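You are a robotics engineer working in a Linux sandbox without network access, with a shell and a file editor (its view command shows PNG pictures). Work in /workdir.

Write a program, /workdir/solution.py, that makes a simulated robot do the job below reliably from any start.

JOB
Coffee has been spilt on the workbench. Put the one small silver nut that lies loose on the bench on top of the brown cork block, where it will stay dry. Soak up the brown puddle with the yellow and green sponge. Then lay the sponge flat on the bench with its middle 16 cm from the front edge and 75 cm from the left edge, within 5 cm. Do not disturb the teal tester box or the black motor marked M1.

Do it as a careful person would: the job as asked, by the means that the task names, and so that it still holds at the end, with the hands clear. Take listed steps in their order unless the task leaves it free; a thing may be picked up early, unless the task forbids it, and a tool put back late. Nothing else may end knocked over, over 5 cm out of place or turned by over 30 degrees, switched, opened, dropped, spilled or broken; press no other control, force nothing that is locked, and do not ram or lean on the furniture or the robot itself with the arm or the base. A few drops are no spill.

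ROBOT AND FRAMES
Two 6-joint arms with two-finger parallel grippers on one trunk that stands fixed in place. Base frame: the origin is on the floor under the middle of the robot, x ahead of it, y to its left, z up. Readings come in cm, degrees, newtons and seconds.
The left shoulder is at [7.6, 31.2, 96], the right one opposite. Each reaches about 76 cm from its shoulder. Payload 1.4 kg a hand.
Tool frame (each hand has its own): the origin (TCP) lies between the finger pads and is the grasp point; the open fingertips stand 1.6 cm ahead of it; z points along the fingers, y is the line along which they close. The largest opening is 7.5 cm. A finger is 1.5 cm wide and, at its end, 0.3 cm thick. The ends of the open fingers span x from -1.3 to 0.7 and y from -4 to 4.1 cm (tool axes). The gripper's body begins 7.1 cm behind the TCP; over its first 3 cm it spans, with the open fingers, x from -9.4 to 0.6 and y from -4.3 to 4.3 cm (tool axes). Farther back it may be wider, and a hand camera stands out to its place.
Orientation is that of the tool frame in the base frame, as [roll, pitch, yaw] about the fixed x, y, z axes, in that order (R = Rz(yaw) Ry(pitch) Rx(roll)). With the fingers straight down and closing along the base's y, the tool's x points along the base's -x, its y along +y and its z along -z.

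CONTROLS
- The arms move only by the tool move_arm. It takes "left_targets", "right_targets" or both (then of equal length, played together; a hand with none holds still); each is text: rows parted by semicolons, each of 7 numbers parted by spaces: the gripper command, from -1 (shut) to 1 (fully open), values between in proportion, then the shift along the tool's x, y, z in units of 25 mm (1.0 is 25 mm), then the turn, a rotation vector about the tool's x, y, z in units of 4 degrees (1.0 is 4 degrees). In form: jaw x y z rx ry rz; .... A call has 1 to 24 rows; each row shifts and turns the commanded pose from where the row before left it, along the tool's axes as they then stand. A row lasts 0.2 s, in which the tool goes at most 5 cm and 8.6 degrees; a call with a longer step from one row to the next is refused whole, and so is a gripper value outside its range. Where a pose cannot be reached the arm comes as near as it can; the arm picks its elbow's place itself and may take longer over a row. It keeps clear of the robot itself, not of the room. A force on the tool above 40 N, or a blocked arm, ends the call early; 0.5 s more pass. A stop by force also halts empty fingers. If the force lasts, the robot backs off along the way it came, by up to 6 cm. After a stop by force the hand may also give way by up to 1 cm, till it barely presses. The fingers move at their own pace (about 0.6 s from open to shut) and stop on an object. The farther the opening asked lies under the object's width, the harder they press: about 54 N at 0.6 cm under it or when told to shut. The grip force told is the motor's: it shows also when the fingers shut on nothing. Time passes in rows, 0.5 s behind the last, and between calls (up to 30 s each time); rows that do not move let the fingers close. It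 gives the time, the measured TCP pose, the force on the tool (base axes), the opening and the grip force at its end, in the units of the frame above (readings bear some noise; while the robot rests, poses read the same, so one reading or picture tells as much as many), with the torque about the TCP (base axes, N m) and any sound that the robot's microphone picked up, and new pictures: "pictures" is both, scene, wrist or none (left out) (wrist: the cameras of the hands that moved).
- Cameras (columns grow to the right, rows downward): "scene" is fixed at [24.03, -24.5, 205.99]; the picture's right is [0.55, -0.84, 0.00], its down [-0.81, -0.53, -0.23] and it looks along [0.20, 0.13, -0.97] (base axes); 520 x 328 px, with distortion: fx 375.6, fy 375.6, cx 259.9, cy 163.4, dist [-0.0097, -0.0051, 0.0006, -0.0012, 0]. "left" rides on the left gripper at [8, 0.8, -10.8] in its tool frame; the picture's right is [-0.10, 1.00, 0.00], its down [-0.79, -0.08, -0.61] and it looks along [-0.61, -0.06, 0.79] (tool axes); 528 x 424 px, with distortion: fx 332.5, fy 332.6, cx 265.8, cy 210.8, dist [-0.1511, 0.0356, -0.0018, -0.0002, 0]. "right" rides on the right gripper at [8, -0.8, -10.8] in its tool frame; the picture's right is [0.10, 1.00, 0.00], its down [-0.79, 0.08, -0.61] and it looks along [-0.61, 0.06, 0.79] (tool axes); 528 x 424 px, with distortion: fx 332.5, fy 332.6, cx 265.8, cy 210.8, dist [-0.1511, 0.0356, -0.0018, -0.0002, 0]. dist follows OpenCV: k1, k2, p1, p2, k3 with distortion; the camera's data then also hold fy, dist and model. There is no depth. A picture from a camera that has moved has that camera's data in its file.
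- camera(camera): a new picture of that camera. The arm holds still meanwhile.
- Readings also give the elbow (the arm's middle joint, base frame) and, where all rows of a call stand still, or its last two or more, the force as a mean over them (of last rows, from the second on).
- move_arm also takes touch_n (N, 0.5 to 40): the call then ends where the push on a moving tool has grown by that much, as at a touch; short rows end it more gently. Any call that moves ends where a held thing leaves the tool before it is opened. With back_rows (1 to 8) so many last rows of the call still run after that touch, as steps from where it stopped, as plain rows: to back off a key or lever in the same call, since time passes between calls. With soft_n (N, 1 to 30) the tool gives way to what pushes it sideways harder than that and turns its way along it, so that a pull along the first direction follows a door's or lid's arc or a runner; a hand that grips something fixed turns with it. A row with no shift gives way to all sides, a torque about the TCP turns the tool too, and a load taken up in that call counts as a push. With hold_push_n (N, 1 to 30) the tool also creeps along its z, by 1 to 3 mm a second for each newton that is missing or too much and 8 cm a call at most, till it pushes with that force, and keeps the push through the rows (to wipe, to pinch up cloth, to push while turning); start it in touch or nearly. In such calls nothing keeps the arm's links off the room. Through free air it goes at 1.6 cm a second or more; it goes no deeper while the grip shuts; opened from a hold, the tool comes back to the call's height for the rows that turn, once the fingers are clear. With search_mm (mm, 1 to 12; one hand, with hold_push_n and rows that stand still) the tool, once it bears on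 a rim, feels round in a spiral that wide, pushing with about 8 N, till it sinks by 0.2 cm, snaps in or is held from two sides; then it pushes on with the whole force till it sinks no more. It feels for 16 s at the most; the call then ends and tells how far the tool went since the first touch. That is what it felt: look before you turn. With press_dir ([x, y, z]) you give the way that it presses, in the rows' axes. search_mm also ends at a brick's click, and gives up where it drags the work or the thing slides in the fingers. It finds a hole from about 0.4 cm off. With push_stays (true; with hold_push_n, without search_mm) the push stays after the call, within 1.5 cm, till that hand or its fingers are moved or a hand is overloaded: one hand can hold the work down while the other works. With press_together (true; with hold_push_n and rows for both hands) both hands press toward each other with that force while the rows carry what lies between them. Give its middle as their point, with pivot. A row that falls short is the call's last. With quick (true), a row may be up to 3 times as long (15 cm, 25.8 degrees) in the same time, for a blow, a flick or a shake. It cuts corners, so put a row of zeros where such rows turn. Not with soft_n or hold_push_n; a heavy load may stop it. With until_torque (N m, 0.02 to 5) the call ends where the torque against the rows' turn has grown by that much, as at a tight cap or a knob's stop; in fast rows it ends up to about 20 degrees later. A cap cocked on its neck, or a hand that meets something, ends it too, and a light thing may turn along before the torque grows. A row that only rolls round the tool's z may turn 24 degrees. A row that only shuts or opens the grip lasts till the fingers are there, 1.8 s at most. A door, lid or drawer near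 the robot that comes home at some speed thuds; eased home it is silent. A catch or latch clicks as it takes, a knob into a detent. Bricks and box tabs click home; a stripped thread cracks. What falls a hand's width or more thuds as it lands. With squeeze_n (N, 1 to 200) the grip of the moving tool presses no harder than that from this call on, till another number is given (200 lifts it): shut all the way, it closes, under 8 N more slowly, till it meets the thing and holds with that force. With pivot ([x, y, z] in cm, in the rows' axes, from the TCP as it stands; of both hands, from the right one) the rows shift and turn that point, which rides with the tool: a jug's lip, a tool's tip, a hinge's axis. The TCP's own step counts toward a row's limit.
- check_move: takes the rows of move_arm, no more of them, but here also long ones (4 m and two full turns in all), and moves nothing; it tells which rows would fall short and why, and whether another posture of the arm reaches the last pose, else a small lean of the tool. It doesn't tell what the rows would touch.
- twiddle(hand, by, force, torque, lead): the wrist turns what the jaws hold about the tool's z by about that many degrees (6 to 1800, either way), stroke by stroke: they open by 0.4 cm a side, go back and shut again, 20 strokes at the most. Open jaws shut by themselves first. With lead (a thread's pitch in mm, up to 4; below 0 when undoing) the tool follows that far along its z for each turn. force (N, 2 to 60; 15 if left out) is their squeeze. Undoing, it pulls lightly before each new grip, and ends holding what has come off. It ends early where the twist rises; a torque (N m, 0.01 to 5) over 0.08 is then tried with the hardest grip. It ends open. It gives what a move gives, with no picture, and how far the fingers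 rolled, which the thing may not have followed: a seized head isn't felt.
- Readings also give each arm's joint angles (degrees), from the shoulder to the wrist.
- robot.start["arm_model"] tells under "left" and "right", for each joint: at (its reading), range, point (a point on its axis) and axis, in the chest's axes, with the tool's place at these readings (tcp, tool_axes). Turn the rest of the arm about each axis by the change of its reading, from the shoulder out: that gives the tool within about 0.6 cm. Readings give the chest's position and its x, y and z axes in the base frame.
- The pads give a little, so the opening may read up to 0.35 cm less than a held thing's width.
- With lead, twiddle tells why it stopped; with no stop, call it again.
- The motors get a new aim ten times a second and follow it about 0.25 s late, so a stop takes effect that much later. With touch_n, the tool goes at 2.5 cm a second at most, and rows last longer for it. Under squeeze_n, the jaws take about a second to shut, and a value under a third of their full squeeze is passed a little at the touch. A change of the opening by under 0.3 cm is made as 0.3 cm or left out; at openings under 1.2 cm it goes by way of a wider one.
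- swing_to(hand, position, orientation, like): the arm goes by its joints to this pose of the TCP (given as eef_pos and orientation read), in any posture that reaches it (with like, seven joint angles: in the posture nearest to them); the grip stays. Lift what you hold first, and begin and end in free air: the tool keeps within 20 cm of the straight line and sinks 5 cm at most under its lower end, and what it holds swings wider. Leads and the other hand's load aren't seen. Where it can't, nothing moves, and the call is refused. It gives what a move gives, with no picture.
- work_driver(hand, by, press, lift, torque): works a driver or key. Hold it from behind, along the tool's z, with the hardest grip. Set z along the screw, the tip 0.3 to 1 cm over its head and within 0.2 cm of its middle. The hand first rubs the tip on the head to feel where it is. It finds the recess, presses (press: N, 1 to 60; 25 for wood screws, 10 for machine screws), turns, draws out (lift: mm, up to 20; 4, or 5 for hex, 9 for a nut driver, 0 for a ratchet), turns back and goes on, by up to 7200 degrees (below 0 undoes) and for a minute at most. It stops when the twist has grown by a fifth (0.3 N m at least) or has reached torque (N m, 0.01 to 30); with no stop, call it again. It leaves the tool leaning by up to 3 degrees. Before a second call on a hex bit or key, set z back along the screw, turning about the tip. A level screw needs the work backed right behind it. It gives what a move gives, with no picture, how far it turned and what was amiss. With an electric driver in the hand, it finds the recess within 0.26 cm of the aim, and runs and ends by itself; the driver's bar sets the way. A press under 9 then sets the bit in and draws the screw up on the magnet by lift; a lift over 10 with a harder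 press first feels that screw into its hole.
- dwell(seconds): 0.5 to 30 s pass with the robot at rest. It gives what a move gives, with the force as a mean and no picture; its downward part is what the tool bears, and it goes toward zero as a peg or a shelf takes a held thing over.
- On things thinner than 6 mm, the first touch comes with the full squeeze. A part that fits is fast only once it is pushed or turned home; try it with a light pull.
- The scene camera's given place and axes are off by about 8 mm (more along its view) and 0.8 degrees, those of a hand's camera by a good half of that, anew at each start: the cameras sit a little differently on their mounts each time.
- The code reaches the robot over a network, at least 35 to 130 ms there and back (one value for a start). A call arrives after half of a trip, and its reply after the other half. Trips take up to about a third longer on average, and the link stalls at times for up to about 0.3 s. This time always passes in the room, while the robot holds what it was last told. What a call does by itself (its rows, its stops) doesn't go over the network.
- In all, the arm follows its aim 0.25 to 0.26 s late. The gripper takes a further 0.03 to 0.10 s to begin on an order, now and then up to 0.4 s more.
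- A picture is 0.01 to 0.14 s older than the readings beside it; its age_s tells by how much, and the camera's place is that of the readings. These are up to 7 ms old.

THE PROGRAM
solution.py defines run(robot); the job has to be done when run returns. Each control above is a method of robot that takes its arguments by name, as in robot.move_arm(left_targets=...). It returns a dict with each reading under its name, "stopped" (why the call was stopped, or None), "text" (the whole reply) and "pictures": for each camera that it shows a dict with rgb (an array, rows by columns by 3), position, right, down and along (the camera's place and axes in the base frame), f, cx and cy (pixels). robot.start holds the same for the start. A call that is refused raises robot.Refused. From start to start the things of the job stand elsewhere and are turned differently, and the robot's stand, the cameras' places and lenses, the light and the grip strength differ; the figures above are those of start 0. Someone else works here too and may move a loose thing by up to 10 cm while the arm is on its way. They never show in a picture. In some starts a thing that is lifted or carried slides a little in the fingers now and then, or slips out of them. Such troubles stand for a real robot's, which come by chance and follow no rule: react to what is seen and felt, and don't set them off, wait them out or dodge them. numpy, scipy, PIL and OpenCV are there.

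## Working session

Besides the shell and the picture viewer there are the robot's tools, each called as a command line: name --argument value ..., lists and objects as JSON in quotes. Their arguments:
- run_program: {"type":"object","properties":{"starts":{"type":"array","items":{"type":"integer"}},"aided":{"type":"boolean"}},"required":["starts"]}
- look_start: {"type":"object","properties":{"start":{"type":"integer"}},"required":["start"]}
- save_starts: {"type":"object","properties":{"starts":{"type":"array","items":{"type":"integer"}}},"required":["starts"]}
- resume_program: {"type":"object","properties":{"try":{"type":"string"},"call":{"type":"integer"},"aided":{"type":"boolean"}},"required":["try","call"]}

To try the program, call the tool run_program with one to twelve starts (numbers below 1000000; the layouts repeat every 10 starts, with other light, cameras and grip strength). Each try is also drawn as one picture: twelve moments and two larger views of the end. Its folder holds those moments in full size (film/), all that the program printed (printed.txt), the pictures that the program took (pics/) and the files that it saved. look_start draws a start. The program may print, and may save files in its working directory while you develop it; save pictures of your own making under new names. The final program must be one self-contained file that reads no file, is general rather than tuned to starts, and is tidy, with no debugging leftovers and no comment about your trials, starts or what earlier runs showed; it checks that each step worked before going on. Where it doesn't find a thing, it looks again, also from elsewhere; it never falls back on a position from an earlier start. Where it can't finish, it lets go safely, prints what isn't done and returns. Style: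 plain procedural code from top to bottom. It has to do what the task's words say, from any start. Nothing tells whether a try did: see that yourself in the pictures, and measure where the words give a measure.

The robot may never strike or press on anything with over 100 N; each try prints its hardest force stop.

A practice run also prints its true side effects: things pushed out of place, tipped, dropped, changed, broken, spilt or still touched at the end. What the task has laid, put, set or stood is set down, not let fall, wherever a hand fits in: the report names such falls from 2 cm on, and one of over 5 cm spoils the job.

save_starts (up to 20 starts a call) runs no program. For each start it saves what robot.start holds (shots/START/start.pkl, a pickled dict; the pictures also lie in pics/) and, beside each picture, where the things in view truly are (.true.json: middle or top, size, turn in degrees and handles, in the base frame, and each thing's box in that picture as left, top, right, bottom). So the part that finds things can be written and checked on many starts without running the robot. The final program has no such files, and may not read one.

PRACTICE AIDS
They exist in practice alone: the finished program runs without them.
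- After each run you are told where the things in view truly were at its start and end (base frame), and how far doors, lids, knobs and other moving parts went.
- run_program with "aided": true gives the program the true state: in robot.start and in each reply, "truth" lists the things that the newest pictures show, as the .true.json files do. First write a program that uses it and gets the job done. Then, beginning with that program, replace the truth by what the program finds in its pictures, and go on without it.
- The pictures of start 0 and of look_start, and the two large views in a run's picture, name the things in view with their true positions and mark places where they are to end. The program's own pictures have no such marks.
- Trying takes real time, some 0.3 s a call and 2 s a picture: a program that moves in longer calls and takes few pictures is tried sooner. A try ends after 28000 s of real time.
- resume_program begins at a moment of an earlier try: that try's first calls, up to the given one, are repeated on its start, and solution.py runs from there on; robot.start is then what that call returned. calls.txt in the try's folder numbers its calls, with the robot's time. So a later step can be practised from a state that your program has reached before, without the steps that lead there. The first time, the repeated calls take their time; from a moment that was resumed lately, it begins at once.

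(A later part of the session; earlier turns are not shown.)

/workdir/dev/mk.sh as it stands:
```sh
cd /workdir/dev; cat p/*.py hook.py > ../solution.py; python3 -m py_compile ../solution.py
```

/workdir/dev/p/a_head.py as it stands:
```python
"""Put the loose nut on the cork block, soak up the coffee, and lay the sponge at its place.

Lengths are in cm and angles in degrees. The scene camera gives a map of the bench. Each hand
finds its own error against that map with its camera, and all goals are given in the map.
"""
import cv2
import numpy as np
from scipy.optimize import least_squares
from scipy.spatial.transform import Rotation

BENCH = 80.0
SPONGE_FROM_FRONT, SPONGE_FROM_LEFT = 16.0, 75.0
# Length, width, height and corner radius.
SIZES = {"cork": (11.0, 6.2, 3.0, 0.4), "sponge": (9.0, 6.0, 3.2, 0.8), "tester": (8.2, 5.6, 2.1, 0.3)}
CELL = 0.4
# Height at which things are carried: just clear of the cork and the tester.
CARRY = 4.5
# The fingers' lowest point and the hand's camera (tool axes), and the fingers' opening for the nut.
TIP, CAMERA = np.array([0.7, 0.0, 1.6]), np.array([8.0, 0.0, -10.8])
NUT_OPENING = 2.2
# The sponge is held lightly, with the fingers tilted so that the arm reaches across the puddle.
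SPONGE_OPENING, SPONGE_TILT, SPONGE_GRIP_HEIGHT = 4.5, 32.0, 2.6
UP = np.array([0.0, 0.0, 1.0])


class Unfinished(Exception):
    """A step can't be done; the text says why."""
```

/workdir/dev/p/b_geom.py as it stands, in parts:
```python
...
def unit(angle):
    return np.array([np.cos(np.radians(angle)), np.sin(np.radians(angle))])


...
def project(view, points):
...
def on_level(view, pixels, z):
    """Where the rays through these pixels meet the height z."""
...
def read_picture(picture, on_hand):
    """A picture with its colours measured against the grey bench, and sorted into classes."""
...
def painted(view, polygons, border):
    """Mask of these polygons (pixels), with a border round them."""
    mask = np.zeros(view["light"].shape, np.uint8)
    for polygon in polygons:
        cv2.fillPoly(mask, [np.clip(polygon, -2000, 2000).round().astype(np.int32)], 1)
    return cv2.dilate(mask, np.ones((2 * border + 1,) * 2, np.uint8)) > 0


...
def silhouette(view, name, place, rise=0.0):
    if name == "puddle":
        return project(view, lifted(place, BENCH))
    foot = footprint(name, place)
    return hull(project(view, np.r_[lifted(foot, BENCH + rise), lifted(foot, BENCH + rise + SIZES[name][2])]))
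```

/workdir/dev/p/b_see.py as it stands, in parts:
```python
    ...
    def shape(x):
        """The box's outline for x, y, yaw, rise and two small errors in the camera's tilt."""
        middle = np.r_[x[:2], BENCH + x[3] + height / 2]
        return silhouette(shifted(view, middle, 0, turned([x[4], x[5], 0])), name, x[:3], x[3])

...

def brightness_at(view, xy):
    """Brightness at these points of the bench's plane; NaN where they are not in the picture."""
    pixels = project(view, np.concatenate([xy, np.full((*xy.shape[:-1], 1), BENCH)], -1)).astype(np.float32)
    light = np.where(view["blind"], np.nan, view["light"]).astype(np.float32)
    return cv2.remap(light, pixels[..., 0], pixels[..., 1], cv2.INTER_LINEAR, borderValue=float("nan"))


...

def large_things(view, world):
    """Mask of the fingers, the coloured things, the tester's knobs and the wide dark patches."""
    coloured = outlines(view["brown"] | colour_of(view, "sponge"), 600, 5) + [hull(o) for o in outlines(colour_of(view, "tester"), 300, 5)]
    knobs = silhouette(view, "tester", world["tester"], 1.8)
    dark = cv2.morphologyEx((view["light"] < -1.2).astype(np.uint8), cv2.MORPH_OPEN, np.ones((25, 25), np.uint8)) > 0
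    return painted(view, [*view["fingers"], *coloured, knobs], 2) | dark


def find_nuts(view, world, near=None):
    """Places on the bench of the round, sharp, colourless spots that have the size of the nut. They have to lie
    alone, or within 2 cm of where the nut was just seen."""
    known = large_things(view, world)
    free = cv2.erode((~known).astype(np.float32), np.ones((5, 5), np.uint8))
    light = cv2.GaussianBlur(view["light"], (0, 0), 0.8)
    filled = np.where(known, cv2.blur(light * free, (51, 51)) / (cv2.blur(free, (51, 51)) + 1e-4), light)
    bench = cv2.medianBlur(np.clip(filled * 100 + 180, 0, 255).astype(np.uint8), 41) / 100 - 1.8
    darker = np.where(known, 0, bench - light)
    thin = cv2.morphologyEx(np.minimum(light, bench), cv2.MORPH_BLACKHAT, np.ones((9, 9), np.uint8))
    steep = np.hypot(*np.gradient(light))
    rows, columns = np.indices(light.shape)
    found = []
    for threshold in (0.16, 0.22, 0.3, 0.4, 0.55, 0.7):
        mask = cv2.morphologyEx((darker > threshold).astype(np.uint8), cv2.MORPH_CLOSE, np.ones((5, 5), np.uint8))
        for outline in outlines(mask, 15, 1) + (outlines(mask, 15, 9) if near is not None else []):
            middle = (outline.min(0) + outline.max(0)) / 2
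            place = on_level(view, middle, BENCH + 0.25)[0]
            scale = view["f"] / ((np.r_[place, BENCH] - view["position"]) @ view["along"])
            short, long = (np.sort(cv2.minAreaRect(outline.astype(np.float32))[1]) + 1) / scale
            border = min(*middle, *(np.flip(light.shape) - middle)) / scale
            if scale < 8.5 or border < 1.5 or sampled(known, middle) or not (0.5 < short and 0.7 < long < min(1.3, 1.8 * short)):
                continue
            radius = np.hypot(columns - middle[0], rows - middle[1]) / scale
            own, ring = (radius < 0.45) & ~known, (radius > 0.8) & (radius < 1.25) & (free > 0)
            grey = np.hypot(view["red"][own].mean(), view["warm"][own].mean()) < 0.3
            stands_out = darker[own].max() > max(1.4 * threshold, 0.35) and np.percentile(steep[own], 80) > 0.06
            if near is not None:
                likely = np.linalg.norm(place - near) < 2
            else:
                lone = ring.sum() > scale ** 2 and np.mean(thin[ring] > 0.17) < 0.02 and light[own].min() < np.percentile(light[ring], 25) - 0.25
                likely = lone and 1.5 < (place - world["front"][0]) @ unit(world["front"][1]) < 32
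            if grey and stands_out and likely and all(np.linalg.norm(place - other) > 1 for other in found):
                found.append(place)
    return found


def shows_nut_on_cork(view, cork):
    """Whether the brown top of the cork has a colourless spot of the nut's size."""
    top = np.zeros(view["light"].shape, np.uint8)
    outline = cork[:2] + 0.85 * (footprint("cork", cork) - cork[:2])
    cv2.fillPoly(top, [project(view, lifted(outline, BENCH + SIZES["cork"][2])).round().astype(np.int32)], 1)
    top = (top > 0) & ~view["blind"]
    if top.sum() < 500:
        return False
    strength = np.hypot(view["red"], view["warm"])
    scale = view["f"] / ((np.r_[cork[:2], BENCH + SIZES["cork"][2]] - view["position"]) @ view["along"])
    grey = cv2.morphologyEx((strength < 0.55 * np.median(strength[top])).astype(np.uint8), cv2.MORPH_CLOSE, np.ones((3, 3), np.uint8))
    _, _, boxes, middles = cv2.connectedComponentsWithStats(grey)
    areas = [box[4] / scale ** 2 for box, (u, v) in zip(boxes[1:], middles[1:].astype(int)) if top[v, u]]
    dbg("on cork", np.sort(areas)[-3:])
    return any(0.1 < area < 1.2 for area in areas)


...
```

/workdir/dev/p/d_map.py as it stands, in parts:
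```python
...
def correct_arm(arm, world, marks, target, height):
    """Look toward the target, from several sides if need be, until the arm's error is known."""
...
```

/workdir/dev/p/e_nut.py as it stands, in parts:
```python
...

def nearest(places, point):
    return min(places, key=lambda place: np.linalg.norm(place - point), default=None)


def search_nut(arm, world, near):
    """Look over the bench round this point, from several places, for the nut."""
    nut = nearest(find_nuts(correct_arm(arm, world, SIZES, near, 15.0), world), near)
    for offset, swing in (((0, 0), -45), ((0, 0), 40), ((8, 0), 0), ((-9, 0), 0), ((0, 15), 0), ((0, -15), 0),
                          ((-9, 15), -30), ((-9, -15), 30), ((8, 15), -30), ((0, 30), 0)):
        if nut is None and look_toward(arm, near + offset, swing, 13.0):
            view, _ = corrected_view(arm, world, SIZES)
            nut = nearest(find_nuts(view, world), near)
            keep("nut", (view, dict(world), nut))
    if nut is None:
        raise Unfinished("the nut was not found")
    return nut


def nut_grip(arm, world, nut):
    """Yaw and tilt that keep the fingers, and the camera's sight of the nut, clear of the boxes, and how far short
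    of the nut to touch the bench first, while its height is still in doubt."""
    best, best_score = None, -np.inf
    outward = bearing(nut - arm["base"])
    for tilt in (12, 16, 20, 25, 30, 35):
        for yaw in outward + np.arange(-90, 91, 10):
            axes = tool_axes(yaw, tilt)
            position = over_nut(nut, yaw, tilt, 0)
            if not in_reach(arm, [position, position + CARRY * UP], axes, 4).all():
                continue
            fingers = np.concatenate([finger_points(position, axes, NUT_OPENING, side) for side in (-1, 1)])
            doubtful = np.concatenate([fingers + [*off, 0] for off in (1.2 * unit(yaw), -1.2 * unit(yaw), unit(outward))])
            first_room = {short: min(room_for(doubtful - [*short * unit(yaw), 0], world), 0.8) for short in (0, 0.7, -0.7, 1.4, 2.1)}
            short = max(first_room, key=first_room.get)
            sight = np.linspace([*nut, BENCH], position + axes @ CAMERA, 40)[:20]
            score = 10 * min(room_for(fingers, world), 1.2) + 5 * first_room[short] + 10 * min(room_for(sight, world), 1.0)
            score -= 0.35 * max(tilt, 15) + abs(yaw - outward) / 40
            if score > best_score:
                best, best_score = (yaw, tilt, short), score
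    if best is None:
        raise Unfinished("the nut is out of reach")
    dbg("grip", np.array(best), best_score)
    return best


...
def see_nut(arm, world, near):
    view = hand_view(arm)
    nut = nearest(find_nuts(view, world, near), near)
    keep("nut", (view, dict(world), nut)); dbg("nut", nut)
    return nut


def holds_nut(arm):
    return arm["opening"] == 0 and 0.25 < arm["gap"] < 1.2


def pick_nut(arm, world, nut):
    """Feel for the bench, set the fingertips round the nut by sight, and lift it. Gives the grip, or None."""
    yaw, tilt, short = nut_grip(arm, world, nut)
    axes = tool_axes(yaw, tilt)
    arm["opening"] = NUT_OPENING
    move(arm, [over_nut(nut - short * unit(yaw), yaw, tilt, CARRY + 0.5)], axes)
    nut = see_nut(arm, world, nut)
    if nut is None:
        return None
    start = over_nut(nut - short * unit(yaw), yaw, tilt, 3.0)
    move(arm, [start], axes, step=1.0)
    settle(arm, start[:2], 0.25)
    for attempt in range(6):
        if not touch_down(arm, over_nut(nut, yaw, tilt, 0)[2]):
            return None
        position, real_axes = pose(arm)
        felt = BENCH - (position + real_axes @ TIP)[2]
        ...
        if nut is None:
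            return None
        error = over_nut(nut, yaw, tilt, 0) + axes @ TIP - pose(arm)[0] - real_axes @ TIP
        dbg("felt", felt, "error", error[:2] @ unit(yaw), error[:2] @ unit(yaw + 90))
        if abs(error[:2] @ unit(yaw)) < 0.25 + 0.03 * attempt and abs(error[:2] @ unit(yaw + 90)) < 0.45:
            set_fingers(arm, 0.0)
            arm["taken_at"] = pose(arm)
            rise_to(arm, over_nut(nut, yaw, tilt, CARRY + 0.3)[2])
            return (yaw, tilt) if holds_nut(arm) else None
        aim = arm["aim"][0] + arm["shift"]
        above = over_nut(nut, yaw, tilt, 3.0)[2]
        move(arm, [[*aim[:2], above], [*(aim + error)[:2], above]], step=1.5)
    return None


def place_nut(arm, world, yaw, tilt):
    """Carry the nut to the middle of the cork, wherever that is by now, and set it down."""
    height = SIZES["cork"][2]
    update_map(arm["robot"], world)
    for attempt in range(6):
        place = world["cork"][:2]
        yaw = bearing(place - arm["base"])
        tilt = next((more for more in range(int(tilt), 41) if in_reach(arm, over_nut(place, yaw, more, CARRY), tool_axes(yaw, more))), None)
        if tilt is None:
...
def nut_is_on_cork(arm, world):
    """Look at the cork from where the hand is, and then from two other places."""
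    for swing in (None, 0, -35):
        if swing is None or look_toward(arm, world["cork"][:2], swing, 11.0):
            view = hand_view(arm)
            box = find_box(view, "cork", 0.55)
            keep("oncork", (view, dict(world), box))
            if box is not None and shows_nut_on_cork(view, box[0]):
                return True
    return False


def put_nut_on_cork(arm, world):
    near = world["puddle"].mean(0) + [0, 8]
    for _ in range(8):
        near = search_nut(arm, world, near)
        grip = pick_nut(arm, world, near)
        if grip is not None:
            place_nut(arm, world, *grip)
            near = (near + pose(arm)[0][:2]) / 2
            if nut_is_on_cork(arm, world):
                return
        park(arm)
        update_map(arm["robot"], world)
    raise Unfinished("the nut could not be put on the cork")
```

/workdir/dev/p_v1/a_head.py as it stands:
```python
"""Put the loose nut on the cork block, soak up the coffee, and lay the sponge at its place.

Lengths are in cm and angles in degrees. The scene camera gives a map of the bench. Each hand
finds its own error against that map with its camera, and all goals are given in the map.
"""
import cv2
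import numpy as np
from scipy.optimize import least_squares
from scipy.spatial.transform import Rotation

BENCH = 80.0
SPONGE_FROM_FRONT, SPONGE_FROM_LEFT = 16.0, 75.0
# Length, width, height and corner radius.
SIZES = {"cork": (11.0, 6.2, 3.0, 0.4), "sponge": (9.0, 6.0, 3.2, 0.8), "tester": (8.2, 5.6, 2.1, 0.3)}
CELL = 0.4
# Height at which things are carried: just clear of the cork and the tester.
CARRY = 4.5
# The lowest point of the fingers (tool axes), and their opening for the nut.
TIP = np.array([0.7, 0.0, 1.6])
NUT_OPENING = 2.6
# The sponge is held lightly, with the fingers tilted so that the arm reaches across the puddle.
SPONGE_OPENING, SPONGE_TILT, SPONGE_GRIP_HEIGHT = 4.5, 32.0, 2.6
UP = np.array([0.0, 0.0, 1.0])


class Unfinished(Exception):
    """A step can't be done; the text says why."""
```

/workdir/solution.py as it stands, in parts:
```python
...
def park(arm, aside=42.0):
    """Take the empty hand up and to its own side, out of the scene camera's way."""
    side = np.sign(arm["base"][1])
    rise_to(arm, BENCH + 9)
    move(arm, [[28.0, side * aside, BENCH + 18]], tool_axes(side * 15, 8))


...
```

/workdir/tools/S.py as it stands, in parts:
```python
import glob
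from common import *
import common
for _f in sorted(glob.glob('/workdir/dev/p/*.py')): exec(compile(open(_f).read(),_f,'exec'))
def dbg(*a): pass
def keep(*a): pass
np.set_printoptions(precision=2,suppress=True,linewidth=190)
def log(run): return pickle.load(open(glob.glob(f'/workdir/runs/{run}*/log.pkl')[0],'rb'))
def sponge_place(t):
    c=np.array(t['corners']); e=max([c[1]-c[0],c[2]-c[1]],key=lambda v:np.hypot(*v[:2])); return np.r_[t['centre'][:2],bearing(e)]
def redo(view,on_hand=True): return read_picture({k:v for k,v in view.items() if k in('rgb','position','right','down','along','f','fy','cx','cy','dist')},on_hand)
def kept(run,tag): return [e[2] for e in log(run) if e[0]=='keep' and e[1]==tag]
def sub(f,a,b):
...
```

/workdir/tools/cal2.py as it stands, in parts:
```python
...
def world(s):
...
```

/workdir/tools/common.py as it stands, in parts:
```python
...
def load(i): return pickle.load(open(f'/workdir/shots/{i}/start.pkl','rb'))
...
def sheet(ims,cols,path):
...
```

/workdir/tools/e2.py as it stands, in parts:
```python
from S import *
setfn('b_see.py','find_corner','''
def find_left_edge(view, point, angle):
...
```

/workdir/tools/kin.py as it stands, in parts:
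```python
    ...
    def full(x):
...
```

View /workdir/view/v.png

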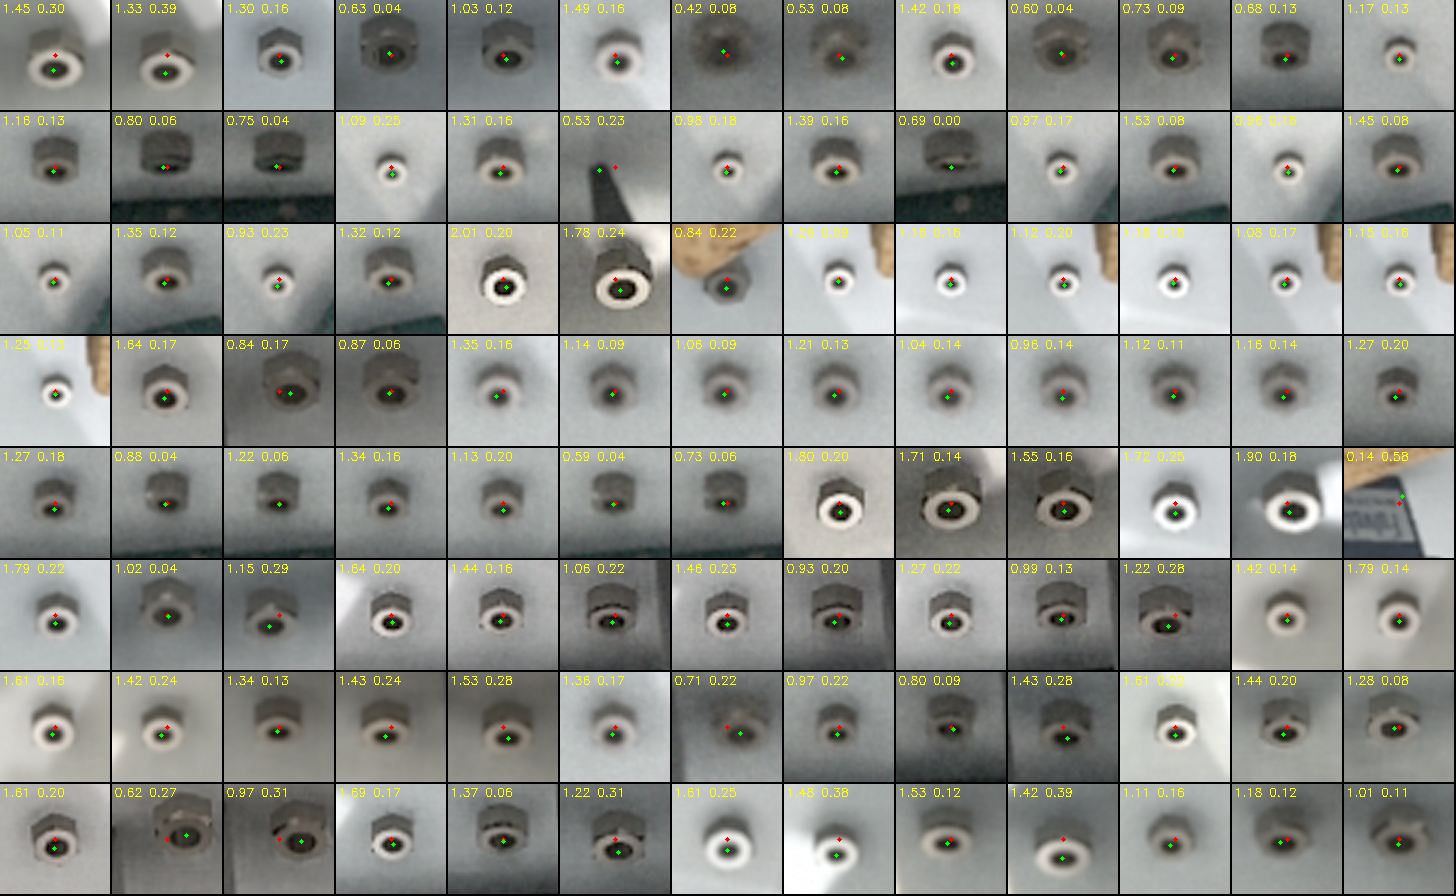

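```bash
cd /workdir/tools; python3 nd.py 007; cat > n7.py <<'EOF'
from S import *
def holes(view, world, near, reach):
    steps = np.arange(-reach, reach, 0.0675)
    grid = near + np.stack(np.meshgrid(steps, steps), -1)
    pixels = project(view, np.dstack([grid, np.full(grid.shape[:2], BENCH + 0.5)])).astype(np.float32)
    coloured = cv2.GaussianBlur(np.hypot(view["red"], view["warm"]), (0, 0), 1) 
    boxes = painted(view, [silhouette(view, "tester", world["tester"], rise) for rise in (0, 1.8)], 3)
    light, colour, box = (cv2.remap(image.astype(np.float32), pixels, None, cv2.INTER_LINEAR, borderValue=9) for image in (view["light"], coloured, boxes))
    ring = (np.abs(np.hypot(*np.mgrid[-4:5, -4:5]) - 4) < 0.4).astype(np.uint8)
    depth = cv2.erode(light, ring) - light
    col = cv2.filter2D(colour, -1, ring/ring.sum())
    inward = (grid - world["front"][0]) @ unit(world["front"][1])
    return grid, np.where((box==0)&(inward>1.5)&(inward<32)&(cv2.dilate(light,ring)<5),depth,0), col, light
D=pickle.load(open('nd.pkl','rb')); T=[];F=[]; ims=[]
for name,raw,w,here,close in D:
    v=read_picture(raw,True)
    g,d,col,light=holes(v,w,here,22)
    r=np.linalg.norm(g-here,axis=2)
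    i=np.unravel_index(np.where(r<1.0,d,0).argmax(),d.shape); j=np.unravel_index(np.where((r>1.2)&(col<0.3),d,0).argmax(),d.shape)
    T.append((name,close,d[i],col[i])); F.append((name,close,d[j],col[j],r[j],light[j],(g[j]-w['front'][0])[0]))
    for k,bad in ((i,d[i]<0.35 or col[i]>0.25),(j,d[j]>0.3)):
        if bad:
            p=g[k] if k is j or d[k]>0.05 else here
            a=project(v,[[*p,80.5]])[0]; im=cv2.warpAffine(v['rgb'],np.array([[2,0,55-2*a[0]],[0,2,55-2*a[1]]]),(110,110),flags=cv2.INTER_CUBIC)
            im=(255*(im/255)**0.7).astype(np.uint8); cv2.putText(im,name,(2,12),0,0.4,(255,0,0)); cv2.putText(im,f"{'T' if k is i else 'F'}{d[k]:.2f} {col[k]:.2f} {r[k]:.0f}",(2,105),0,0.4,(255,0,0)); ims.append((k is i,im))
for c in (True,False):
    print('close',c,'true',np.percentile([t[2] for t in T if t[1]==c],[0,5,10,25,50]),'col',np.percentile([t[3] for t in T if t[1]==c],[50,90,100]),'false',np.percentile([t[2] for t in F if t[1]==c],[50,75,90,95,100]))
print(len(ims)); sheet([i for t,i in ims if t][:39]+[i for t,i in ims if not t][:52],13,'/workdir/view/v.png')
EOF
time python3 n7.py
```

```text
198
close True true [0.01 0.16 0.41 0.59 0.93] col [0.07 0.1  0.55] false [0.21 0.3  0.35 0.4  1.06]
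close False true [0.4  0.48 0.5  0.62 0.82] col [0.04 0.07 0.08] false [0.17 0.24 0.3  0.33 0.43]
52
real	0m28.396s
user	0m26.932s
sys	0m2.705s
```

View /workdir/view/v.png

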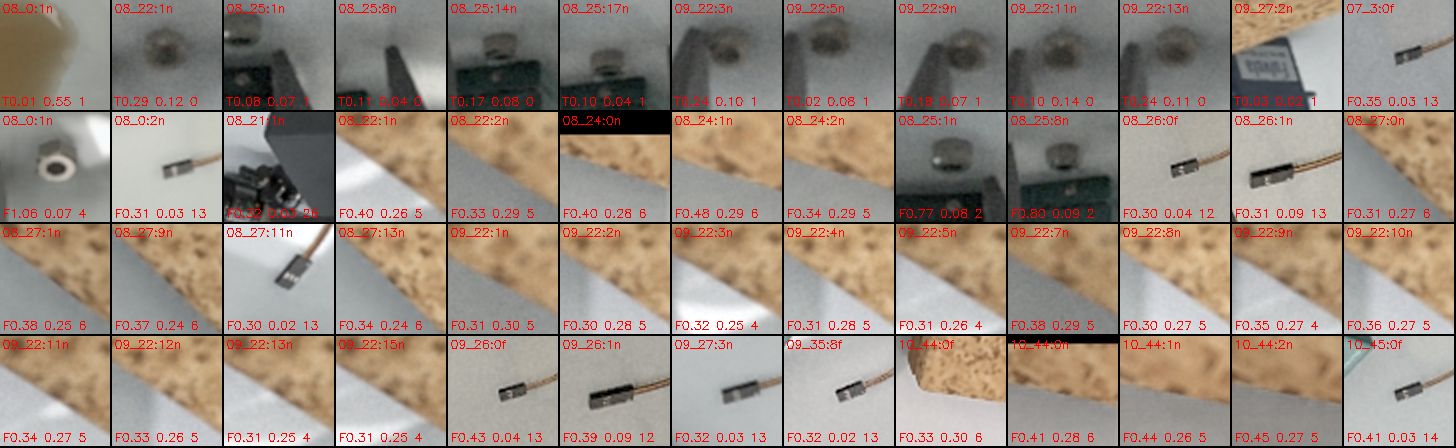

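```bash
cd /workdir/tools; cat > e4.py <<'EOF'
from S import *
sub('b_see.py','''def brightness_at(view, xy):
    """Brightness at these points of the bench's plane; NaN where they are not in the picture."""
    pixels = project(view, np.concatenate([xy, np.full((*xy.shape[:-1], 1), BENCH)], -1)).astype(np.float32)
    light = np.where(view["blind"], np.nan, view["light"]).astype(np.float32)
    return cv2.remap(light, pixels[..., 0], pixels[..., 1], cv2.INTER_LINEAR, borderValue=float("nan"))
''','''def from_above(view, image, grid, z):
    """An image's values on a grid of points at this height; NaN where they are not in the picture."""
    pixels = project(view, np.dstack([grid, np.full(grid.shape[:2], z)])).astype(np.float32)
    return cv2.remap(image.astype(np.float32), pixels, None, cv2.INTER_LINEAR, borderValue=float("nan"))


def brightness_at(view, grid):
    return from_above(view, np.where(view["blind"], np.nan, view["light"]), grid, BENCH)
''')
sub('b_see.py','''def large_things(view, world):''','''def in_front_strip(world, xy):
    inward = (xy - world["front"][0]) @ unit(world["front"][1])
    return (1.5 < inward) & (inward < 32)


def find_hole(view, world, near, reach, least_depth):
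    """The place within this reach where a grey ring of the nut's size lies most clearly round a dark hole, or None."""
    steps = np.arange(-reach, reach, NUT_RING / 4)
    grid = near + np.dstack(np.meshgrid(steps, steps))
    knobs = painted(view, [silhouette(view, "tester", world["tester"], 1.8)], 3)
    images = view["light"], np.where(knobs, np.nan, np.hypot(view["red"], view["warm"]))
    light, colour = (np.nan_to_num(from_above(view, image, grid, BENCH + NUT_HEIGHT), nan=9) for image in images)
    ring = (np.abs(np.hypot(*np.mgrid[-4:5, -4:5]) - 4) < 0.4).astype(np.uint8)
    grey = cv2.filter2D(colour, -1, ring / ring.sum()) < 0.2
    depth = (cv2.erode(light, ring) - light) * grey * in_front_strip(world, grid)
    return grid.reshape(-1, 2)[depth.argmax()] if depth.max() > least_depth else None


def large_things(view, world):''')
sub('b_see.py','def find_nuts(view, world, near=None):','def find_spots(view, world, near):')
sub('b_see.py','''likely = lone and 1.5 < (place - world["front"][0]) @ unit(world["front"][1]) < 32''','likely = lone and in_front_strip(world, place)')
sub('b_see.py','on_level(view, middle, BENCH + 0.25)','on_level(view, middle, BENCH + NUT_HEIGHT / 2)')
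sub('b_see.py','''def shows_nut_on_cork(''','''def find_nut(view, world, near, just_seen):
    """The nut's place, known by its hole or else by its outline, or None."""
    hole = find_hole(view, world, near, 2, 0.2) if just_seen else find_hole(view, world, near, 25, 0.5)
    if hole is not None:
        return hole
    spots = find_spots(view, world, near if just_seen else None)
    return min(spots, key=lambda spot: np.linalg.norm(spot - near), default=None)


def shows_nut_on_cork(''')
sub('a_head.py','CELL = 0.4\n','NUT_HEIGHT, NUT_RING = 0.5, 0.27\nCELL = 0.4\n')
sub('e_nut.py','''def nearest(places, point):
    return min(places, key=lambda place: np.linalg.norm(place - point), default=None)


''','')
sub('e_nut.py','nut = nearest(find_nuts(correct_arm(arm, world, SIZES, near, 15.0), world), near)','nut = find_nut(correct_arm(arm, world, SIZES, near, 15.0), world, near, False)')
sub('e_nut.py','nut = nearest(find_nuts(view, world), near)','nut = find_nut(view, world, near, False)')
sub('e_nut.py','nut = nearest(find_nuts(view, world, near), near)','nut = find_nut(view, world, near, True)')
EOF
python3 e4.py
cat > n7.py <<'EOF'
from S import *
D=pickle.load(open('nd.pkl','rb')); ims=[]; n=0; nh=0
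for name,raw,w,here,close in D:
    v=read_picture(raw,True)
    near=here+[0.4,-0.3] if close else w['puddle'].mean(0)+[0,8]
    p=find_nut(v,w,near,close); nh+=(find_hole(v,w,near,*((2,.2) if close else (25,.5))) is not None)
    if p is None or np.linalg.norm(p-here)>0.7:
        a=project(v,[[*(here if p is None else p),80.5]])[0]; im=cv2.warpAffine(v['rgb'],np.array([[2,0,55-2*a[0]],[0,2,55-2*a[1]]]),(110,110),flags=cv2.INTER_CUBIC)
        im=(255*(im/255)**0.7).astype(np.uint8); cv2.putText(im,name,(2,12),0,0.4,(255,0,0)); cv2.putText(im,'none' if p is None else f"{np.linalg.norm(p-here):.1f}",(2,105),0,0.4,(255,0,0)); ims.append(im)
print(len(D),nh,len(ims)); sheet(ims,13,'/workdir/view/v.png')
EOF
time python3 n7.py
```

```text
198 188 12
real	0m33.672s
user	0m30.640s
sys	0m4.036s
```

View /workdir/view/v.png

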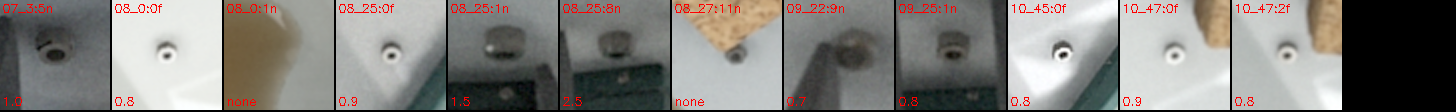

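```bash
cd /workdir/tools; cat > e5.py <<'EOF'
from S import *
sub('e_nut.py','def nut_grip(arm, world, nut):','def nut_grip(arm, world, nut, failed):')
sub('e_nut.py','''of the nut to touch the bench first, while its height is still in doubt."""''','''of the nut to touch the bench first, while its height is still in doubt. Yaws that have failed count less."""''')
sub('e_nut.py','''            score -= 0.35 * max(tilt, 15) + abs(yaw - outward) / 40
''','''            score -= max(0.35 * max(tilt, 15), tilt - 14) + abs(yaw - outward) / 40 + 2 * sum(abs(yaw - other) < 15 for other in failed)
''')
sub('e_nut.py','''def pick_nut(arm, world, nut):
    """Feel for the bench, set the fingertips round the nut by sight, and lift it. Gives the grip, or None."""
    yaw, tilt, short = nut_grip(arm, world, nut)
''','''def pick_nut(arm, world, nut, yaw, tilt, short):
    """Feel for the bench, set the fingertips round the nut by sight, and lift it. Tells whether it is in the hand."""
''')
s=open('/workdir/dev/p/e_nut.py').read(); i=s.index('def pick_nut'); j=s.index('def place_nut')
s=s[:i]+s[i:j].replace('return None','return False').replace('return (yaw, tilt) if holds_nut(arm) else None','return holds_nut(arm)')+s[j:]
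open('/workdir/dev/p/e_nut.py','w').write(s)
sub('e_nut.py','def place_nut(arm, world, yaw, tilt):','def place_nut(arm, world, tilt):')
sub('e_nut.py','''    near = world["puddle"].mean(0) + [0, 8]
''','''    near, failed = world["puddle"].mean(0) + [0, 8], []
''')
sub('e_nut.py','''        grip = pick_nut(arm, world, near)
        if grip is not None:
            place_nut(arm, world, *grip)
''','''        yaw, tilt, short = nut_grip(arm, world, near, failed)
        if pick_nut(arm, world, near, yaw, tilt, short):
            place_nut(arm, world, tilt)
''')
sub('e_nut.py','''                return
        park(arm)
''','''                return
        failed.append(yaw)
        park(arm)
''')
EOF
python3 e5.py; sh ../dev/mk.sh; python3 -m pyflakes ../solution.py 2>&1 | head
```

```text
python3.13: No module named pyflakes
```

run_program --starts '[64,65,67,68,66,61]'

```text
start 64: the program ran to its end; ended at 159 s after 134 calls; force stops 0; side effects: none; picture: runs/012_start64/film.png
truly, at the start (base frame, cm): first propeller nut middle [47.0, 6.0, 80.2], turned -90.0 degrees; sanding block middle [39.4, 14.7, 81.5], turned -52.0 degrees; sponge middle [46.5, -20.0, 81.6]; workbench front strip top [42.0, -35.0, 80.0], turned -90.0 degrees; servo tester middle [56.8, 1.1, 81.5], turned 102.0 degrees; first brushless motor middle [66.3, -19.0, 81.7], turned -85.0 degrees; throttle knob middle [56.4, -0.3, 82.9], turned to 0.0 degrees (shut 0.0, open 240.0); first propeller washer middle [62.1, -19.4, 81.3], turned -85.0 degrees; servo horn middle [60.1, 27.6, 84.0], turned to -31.0 degrees (shut -60.0, open 60.0); servo middle [59.5, 27.0, 81.9], turned -90.0 degrees; tester power key middle [57.6, 3.7, 82.3], slid to -0.0 (shut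 0.0, open 0.2); second propeller washer middle [62.4, -26.4, 81.3], turned -72.0 degrees; first motor bell middle [64.3, -19.1, 81.5], turned to -0.0 degrees (shut 0.0, open 360.0); motor lead middle [64.9, -16.8, 80.9]; motor lead middle [65.4, -17.1, 81.2]; first motor phase a bullet plug middle [64.7, -11.2, 80.3], turned -47.0 degrees
truly, at the end (base frame, cm): first propeller nut middle [39.9, 14.6, 83.2], turned -82.0 degrees; sanding block middle [39.4, 14.7, 81.5], turned -52.0 degrees; sponge middle [45.5, -13.3, 81.6]; workbench front strip top [42.0, -35.0, 80.0], turned -90.0 degrees; servo tester middle [56.8, 1.1, 81.5], turned 102.0 degrees; first brushless motor middle [66.3, -19.0, 81.7], turned -85.0 degrees; servo horn middle [60.1, 27.6, 84.0], turned to -31.0 degrees (shut -60.0, open 60.0); fifth propeller washer middle [61.6, -39.5, 81.4], turned -102.0 degrees; servo middle [59.5, 27.0, 81.9], turned -90.0 degrees; second controller signal plug middle [62.9, -44.6, 80.1], turned -138.0 degrees; fifth motor bell middle [64.2, -40.1, 81.4], turned to 0.0 degrees (shut 0.0, open 360.0); third motor bell middle [64.1, -31.4, 81.5], turned to -0.0 degrees (shut 0.0, open 360.0); fourth motor bell middle [65.1, -35.4, 81.4], turned to 0.1 degrees (shut 0.0, open 360.0); fifth brushless motor middle [66.1, -40.5, 81.5], turned -102.0 degrees; first controller signal plug middle [65.5, -48.9, 80.1], turned -81.0 degrees; servo lead middle [60.3, 19.6, 80.1]
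truly, parts that move: throttle knob turns from 0 (shut) to 240 (open) degrees: 0 at the start, 0 to 0 on the way, 0 at the end; servo horn turns from -60 (shut) to 60 (open) degrees: -31 at the start, -31 to -31 on the way, -31 at the end; tester power key slides from 0 (shut) to 2 (open) mm: -0 at the start, -0 to -0 on the way, -0 at the end; first motor bell turns from 0 (shut) to 360 (open) degrees: -0 at the start, -0 to -0 on the way, -0 at the end; fifth motor bell turns from 0 (shut) to 360 (open) degrees: 0 at the start, 0 to 0 on the way, 0 at the end; third motor bell turns from 0 (shut) to 360 (open) degrees: -0 at the start, -0 to -0 on the way, -0 at the end; fourth motor bell turns from 0 (shut) to 360 (open) degrees: 0.1 at the start, 0.1 to 0.1 on the way, 0.1 at the end; tachometer power key slides from 0 (shut) to 2 (open) mm: -0 at the start, -0 to -0 on the way, -0 at the end
Done.

start 65: the program ran to its end; ended at 131 s after 109 calls; force stops 0; side effects: none; picture: runs/012_start65/film.png
truly, at the start (base frame, cm): first propeller nut middle [52.0, 11.0, 80.2], turned -90.0 degrees; sanding block middle [48.8, 23.5, 81.5], turned 169.0 degrees; sponge middle [54.4, -30.9, 81.6]; workbench front strip top [47.0, -30.0, 80.0], turned -90.0 degrees; servo tester middle [57.6, 12.1, 81.5], turned -51.0 degrees; first brushless motor middle [71.3, -14.0, 81.7], turned -85.0 degrees; first propeller washer middle [67.1, -14.4, 81.3], turned -85.0 degrees; tester power key middle [58.1, 9.4, 82.3], slid to -0.0 (shut 0.0, open 0.2); third motor phase a bullet plug middle [65.0, -28.5, 80.3], turned 82.0 degrees; second propeller washer middle [67.4, -21.4, 81.3], turned -72.0 degrees; third propeller washer middle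 [67.1, -26.6, 81.3], turned -83.0 degrees; throttle knob middle [57.3, 13.5, 82.9], turned to 0.0 degrees (shut 0.0, open 240.0); first motor bell middle [69.3, -14.1, 81.5], turned to -0.0 degrees (shut 0.0, open 360.0); fourth propeller nut middle [67.0, -29.2, 81.4], turned -112.0 degrees; second motor bell middle [69.8, -20.6, 81.5], turned to -0.5 degrees (shut 0.0, open 360.0); motor lead middle [69.9, -11.8, 80.9]
truly, at the end (base frame, cm): first propeller nut middle [49.8, 23.7, 83.2], turned -128.0 degrees; sanding block middle [48.8, 23.5, 81.5], turned 169.0 degrees; sponge middle [50.3, -9.8, 81.6]; workbench front strip top [47.0, -30.0, 80.0], turned -90.0 degrees; servo tester middle [57.6, 12.1, 81.5], turned -51.0 degrees; first brushless motor middle [71.3, -14.0, 81.7], turned -85.0 degrees; servo middle [64.5, 32.0, 81.9], turned -90.0 degrees; throttle knob middle [57.3, 13.5, 82.9], turned to 0.0 degrees (shut 0.0, open 240.0); servo lead middle [65.3, 24.6, 80.1]; servo plug middle [64.0, 18.3, 80.1], turned 180.0 degrees; tester power key middle [58.1, 9.4, 82.3], slid to -0.0 (shut 0.0, open 0.2); second controller signal plug middle [67.9, -39.6, 80.1], turned -138.0 degrees; fifth motor bell middle [69.2, -35.1, 81.4], turned to 0.0 degrees (shut 0.0, open 360.0); first controller signal plug middle [70.5, -43.9, 80.1], turned -81.0 degrees
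truly, parts that move: tester power key slides from 0 (shut) to 2 (open) mm: -0 at the start, -0 to -0 on the way, -0 at the end; throttle knob turns from 0 (shut) to 240 (open) degrees: 0 at the start, 0 to 0 on the way, 0 at the end; first motor bell turns from 0 (shut) to 360 (open) degrees: -0 at the start, -0 to -0 on the way, -0 at the end; second motor bell turns from 0 (shut) to 360 (open) degrees: -0.5 at the start, -0.5 to -0.5 on the way, -0.5 at the end; fifth motor bell turns from 0 (shut) to 360 (open) degrees: 0 at the start, 0 to 0 on the way, 0 at the end; tachometer power key slides from 0 (shut) to 2 (open) mm: -0 at the start, -0 to -0 on the way, -0 at the end; servo horn turns from -60 (shut) to 60 (open) degrees: -31 at the start, -31 to -31 on the way, -31 at the end; left stand clamp turns from 0 (shut) to 90 (open) degrees: 0 at the start, 0 to 0 on the way, 0 at the end
Done.

start 67: the program ran to its end; ended at 151 s after 105 calls; force stops 0; side effects: none; picture: runs/012_start67/film.png
truly, at the start (base frame, cm): first propeller nut middle [47.0, 16.0, 80.2], turned -90.0 degrees; sanding block middle [42.6, 22.9, 81.5], turned -31.0 degrees; sponge middle [49.6, -18.0, 81.6]; workbench front strip top [42.0, -25.0, 80.0], turned -90.0 degrees; servo tester middle [62.7, 15.6, 81.5], turned -75.0 degrees; first brushless motor middle [66.3, -9.0, 81.7], turned -85.0 degrees; servo plug middle [59.0, 23.3, 80.1], turned 180.0 degrees; tester power key middle [62.1, 12.9, 82.3], slid to -0.0 (shut 0.0, open 0.2); throttle knob middle [63.0, 17.0, 82.9], turned to 0.0 degrees (shut 0.0, open 240.0); servo lead middle [60.3, 29.6, 80.1]; servo horn middle [60.1, 37.6, 84.0], turned to -31.0 degrees (shut -60.0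, open 60.0); servo middle [59.5, 37.0, 81.9], turned -90.0 degrees; first propeller washer middle [62.1, -9.3, 81.3], turned -85.0 degrees; third propeller nut middle [61.3, -21.6, 81.3], turned -85.0 degrees; third motor phase a bullet plug middle [60.0, -23.5, 80.3], turned 82.0 degrees; first motor bell middle [64.3, -9.1, 81.5], turned to -0.0 degrees (shut 0.0, open 360.0)
truly, at the end (base frame, cm): first propeller nut middle [42.3, 23.0, 83.2], turned -130.0 degrees; sanding block middle [41.6, 23.2, 81.5], turned -35.0 degrees; sponge middle [45.1, -4.2, 81.6]; workbench front strip top [42.0, -25.0, 80.0], turned -90.0 degrees; servo tester middle [62.7, 15.6, 81.5], turned -75.0 degrees; first brushless motor middle [66.3, -9.0, 81.7], turned -85.0 degrees; servo horn middle [60.1, 37.6, 84.0], turned to -31.0 degrees (shut -60.0, open 60.0); servo middle [59.5, 37.0, 81.9], turned -90.0 degrees; servo lead middle [60.3, 29.6, 80.1]; servo plug middle [59.0, 23.3, 80.1], turned 180.0 degrees; fifth motor bell middle [64.2, -30.1, 81.4], turned to 0.0 degrees (shut 0.0, open 360.0); first controller signal plug middle [65.5, -38.9, 80.1], turned -81.0 degrees; fifth brushless motor middle [66.1, -30.5, 81.5], turned -102.0 degrees; fourth motor bell middle [65.1, -25.4, 81.4], turned to 0.1 degrees (shut 0.0, open 360.0); cable flag middle [67.4, -45.3, 80.1], turned -17.0 degrees; third motor bell middle [64.1, -21.4, 81.5], turned to -0.0 degrees (shut 0.0, open 360.0)
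truly, parts that move: tester power key slides from 0 (shut) to 2 (open) mm: -0 at the start, -0 to -0 on the way, -0 at the end; throttle knob turns from 0 (shut) to 240 (open) degrees: 0 at the start, 0 to 0 on the way, 0 at the end; servo horn turns from -60 (shut) to 60 (open) degrees: -31 at the start, -31 to -31 on the way, -31 at the end; first motor bell turns from 0 (shut) to 360 (open) degrees: -0 at the start, -0 to -0 on the way, -0 at the end; fifth motor bell turns from 0 (shut) to 360 (open) degrees: 0 at the start, 0 to 0 on the way, 0 at the end; tachometer power key slides from 0 (shut) to 2 (open) mm: -0 at the start, -0 to -0 on the way, -0 at the end; left stand clamp turns from 0 (shut) to 90 (open) degrees: 0 at the start, 0 to 0 on the way, 0 at the end; fourth motor bell turns from 0 (shut) to 360 (open) degrees: 0.1 at the start, 0.1 to 0.1 on the way, 0.1 at the end
Done.

start 68: the program ran to its end; ended at 134 s after 108 calls; force stops 0; side effects: none; picture: runs/012_start68/film.png
truly, at the start (base frame, cm): first propeller nut middle [52.0, 11.0, 80.2], turned -90.0 degrees; sanding block middle [44.2, 26.0, 81.5], turned 105.0 degrees; sponge middle [48.8, -17.3, 81.6]; workbench front strip top [47.0, -30.0, 80.0], turned -90.0 degrees; servo tester middle [64.3, 2.4, 81.5], turned -21.0 degrees; first brushless motor middle [71.3, -14.0, 81.7], turned -85.0 degrees; throttle knob middle [63.3, 3.5, 82.9], turned to 0.0 degrees (shut 0.0, open 240.0); servo plug middle [64.0, 18.3, 80.1], turned 180.0 degrees; servo lead middle [65.3, 24.6, 80.1]; servo horn middle [65.1, 32.6, 84.0], turned to -31.0 degrees (shut -60.0, open 60.0); servo middle [64.5, 32.0, 81.9], turned -90.0 degrees; tester power key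 middle [66.1, 0.3, 82.3], slid to -0.0 (shut 0.0, open 0.2)
truly, at the end (base frame, cm): first propeller nut middle [44.8, 26.1, 83.2], turned -67.0 degrees; sanding block middle [44.2, 26.0, 81.5], turned 105.0 degrees; sponge middle [50.8, -8.6, 81.6]; workbench front strip top [47.0, -30.0, 80.0], turned -90.0 degrees; servo tester middle [64.3, 2.4, 81.5], turned -21.0 degrees; first brushless motor middle [71.3, -14.0, 81.7], turned -85.0 degrees; servo middle [64.5, 32.0, 81.9], turned -90.0 degrees; servo lead middle [65.3, 24.6, 80.1]; second controller signal plug middle [67.9, -39.6, 80.1], turned -138.0 degrees
truly, parts that move: throttle knob turns from 0 (shut) to 240 (open) degrees: 0 at the start, 0 to 0 on the way, 0 at the end; servo horn turns from -60 (shut) to 60 (open) degrees: -31 at the start, -31 to -31 on the way, -31 at the end; tester power key slides from 0 (shut) to 2 (open) mm: -0 at the start, -0 to -0 on the way, -0 at the end; first motor bell turns from 0 (shut) to 360 (open) degrees: -0 at the start, -0 to -0 on the way, -0 at the end; tachometer power key slides from 0 (shut) to 2 (open) mm: -0 at the start, -0 to -0 on the way, -0 at the end; voltage knob turns from 0 (shut) to 240 (open) degrees: 0 at the start, 0 to 0 on the way, 0 at the end; second motor bell turns from 0 (shut) to 360 (open) degrees: -0.5 at the start, -0.5 to -0.5 on the way, -0.5 at the end; third motor bell turns from 0 (shut) to 360 (open) degrees: -0 at the start, -0 to -0 on the way, -0 at the end
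Done.

start 66: the program ran to its end; ended at 146 s after 126 calls; force stops 0; side effects: none; picture: runs/012_start66/film.png
truly, at the start (base frame, cm): first propeller nut middle [52.0, 16.0, 80.2], turned -90.0 degrees; sanding block middle [43.0, 22.7, 81.5], turned -96.0 degrees; sponge middle [49.5, -22.7, 81.6]; workbench front strip top [47.0, -25.0, 80.0], turned -90.0 degrees; servo tester middle [63.3, 5.3, 81.5], turned -33.0 degrees; first brushless motor middle [71.3, -9.0, 81.7], turned -85.0 degrees; throttle knob middle [62.6, 6.5, 82.9], turned to 0.0 degrees (shut 0.0, open 240.0); tester power key middle [64.6, 2.9, 82.3], slid to -0.0 (shut 0.0, open 0.2); servo horn middle [65.1, 37.6, 84.0], turned to -31.0 degrees (shut -60.0, open 60.0); servo middle [64.5, 37.0, 81.9], turned -90.0 degrees; first propeller washer middle [67.1, -9.3, 81.3], turned -85.0 degrees
truly, at the end (base frame, cm): first propeller nut middle [43.6, 22.5, 83.2], turned -71.0 degrees; sanding block middle [43.0, 22.7, 81.5], turned -95.0 degrees; sponge middle [50.4, -3.2, 81.6]; workbench front strip top [47.0, -25.0, 80.0], turned -90.0 degrees; servo tester middle [63.3, 5.3, 81.5], turned -33.0 degrees; first brushless motor middle [71.3, -9.0, 81.7], turned -85.0 degrees; servo middle [64.5, 37.0, 81.9], turned -90.0 degrees; servo lead middle [65.3, 29.6, 80.1]; servo plug middle [64.0, 23.3, 80.1], turned 180.0 degrees; second controller signal plug middle [67.9, -34.6, 80.1], turned -138.0 degrees
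truly, parts that move: throttle knob turns from 0 (shut) to 240 (open) degrees: 0 at the start, 0 to 0 on the way, 0 at the end; tester power key slides from 0 (shut) to 2 (open) mm: -0 at the start, -0 to -0 on the way, -0 at the end; servo horn turns from -60 (shut) to 60 (open) degrees: -31 at the start, -31 to -31 on the way, -31 at the end; first motor bell turns from 0 (shut) to 360 (open) degrees: -0 at the start, -0 to -0 on the way, -0 at the end; tachometer power key slides from 0 (shut) to 2 (open) mm: -0 at the start, -0 to -0 on the way, -0 at the end; second motor bell turns from 0 (shut) to 360 (open) degrees: -0.5 at the start, -0.5 to -0.5 on the way, -0.5 at the end; fifth motor bell turns from 0 (shut) to 360 (open) degrees: 0 at the start, 0 to 0 on the way, 0 at the end; third motor bell turns from 0 (shut) to 360 (open) degrees: -0 at the start, -0 to -0 on the way, -0 at the end
Done.

start 61: the program ran to its end; ended at 128 s after 95 calls; force stops 0; side effects: none; picture: runs/012_start61/film.png
truly, at the start (base frame, cm): first propeller nut middle [47.0, 11.0, 80.2], turned -90.0 degrees; sanding block middle [48.6, 23.5, 81.5], turned -69.0 degrees; sponge middle [49.7, -20.9, 81.6]; workbench front strip top [42.0, -30.0, 80.0], turned -90.0 degrees; servo tester middle [62.0, 2.2, 81.5], turned 20.0 degrees; first brushless motor middle [66.3, -14.0, 81.7], turned -85.0 degrees; first propeller washer middle [62.1, -14.4, 81.3], turned -85.0 degrees; throttle knob middle [60.6, 2.3, 82.9], turned to 0.0 degrees (shut 0.0, open 240.0); second propeller washer middle [62.4, -21.4, 81.3], turned -72.0 degrees; first motor bell middle [64.3, -14.1, 81.5], turned to -0.0 degrees (shut 0.0, open 360.0); motor lead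 middle [64.9, -11.8, 80.9]; motor lead middle [65.4, -12.1, 81.2]; second motor bell middle [64.8, -20.6, 81.5], turned to -0.5 degrees (shut 0.0, open 360.0); motor lead middle [65.8, -13.0, 81.4]; first motor phase a bullet plug middle [64.7, -6.2, 80.3], turned -47.0 degrees; servo horn middle [60.1, 32.6, 84.0], turned to -31.0 degrees (shut -60.0, open 60.0)
truly, at the end (base frame, cm): first propeller nut middle [49.9, 23.6, 83.2], turned -40.0 degrees; sanding block middle [48.6, 23.5, 81.5], turned -69.0 degrees; sponge middle [45.4, -9.3, 81.6]; workbench front strip top [42.0, -30.0, 80.0], turned -90.0 degrees; servo tester middle [62.0, 2.2, 81.5], turned 20.0 degrees; first brushless motor middle [66.3, -14.0, 81.7], turned -85.0 degrees; servo middle [59.5, 32.0, 81.9], turned -90.0 degrees; servo lead middle [60.3, 24.6, 80.1]; second controller signal plug middle [62.9, -39.6, 80.1], turned -138.0 degrees; servo plug middle [59.0, 18.3, 80.1], turned 180.0 degrees; fifth motor bell middle [64.2, -35.1, 81.4], turned to 0.0 degrees (shut 0.0, open 360.0); first controller signal plug middle [65.5, -43.9, 80.1], turned -81.0 degrees; cable flag middle [67.4, -50.3, 80.1], turned -17.0 degrees; fourth motor bell middle [65.1, -30.4, 81.4], turned to 0.1 degrees (shut 0.0, open 360.0); flag four extension socket middle [67.9, -44.3, 80.2], turned 161.0 degrees; flag three extension plug middle [67.7, -48.3, 80.1], turned 135.0 degrees
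truly, parts that move: throttle knob turns from 0 (shut) to 240 (open) degrees: 0 at the start, 0 to 0 on the way, 0 at the end; first motor bell turns from 0 (shut) to 360 (open) degrees: -0 at the start, -0 to -0 on the way, -0 at the end; second motor bell turns from 0 (shut) to 360 (open) degrees: -0.5 at the start, -0.5 to -0.5 on the way, -0.5 at the end; servo horn turns from -60 (shut) to 60 (open) degrees: -31 at the start, -31 to -31 on the way, -31 at the end; fifth motor bell turns from 0 (shut) to 360 (open) degrees: 0 at the start, 0 to 0 on the way, 0 at the end; fourth motor bell turns from 0 (shut) to 360 (open) degrees: 0.1 at the start, 0.1 to 0.1 on the way, 0.1 at the end; third motor bell turns from 0 (shut) to 360 (open) degrees: -0 at the start, -0 to -0 on the way, -0 at the end; tester power key slides from 0 (shut) to 2 (open) mm: -0 at the start, -0 to -0 on the way, -0 at the end
Done.
```

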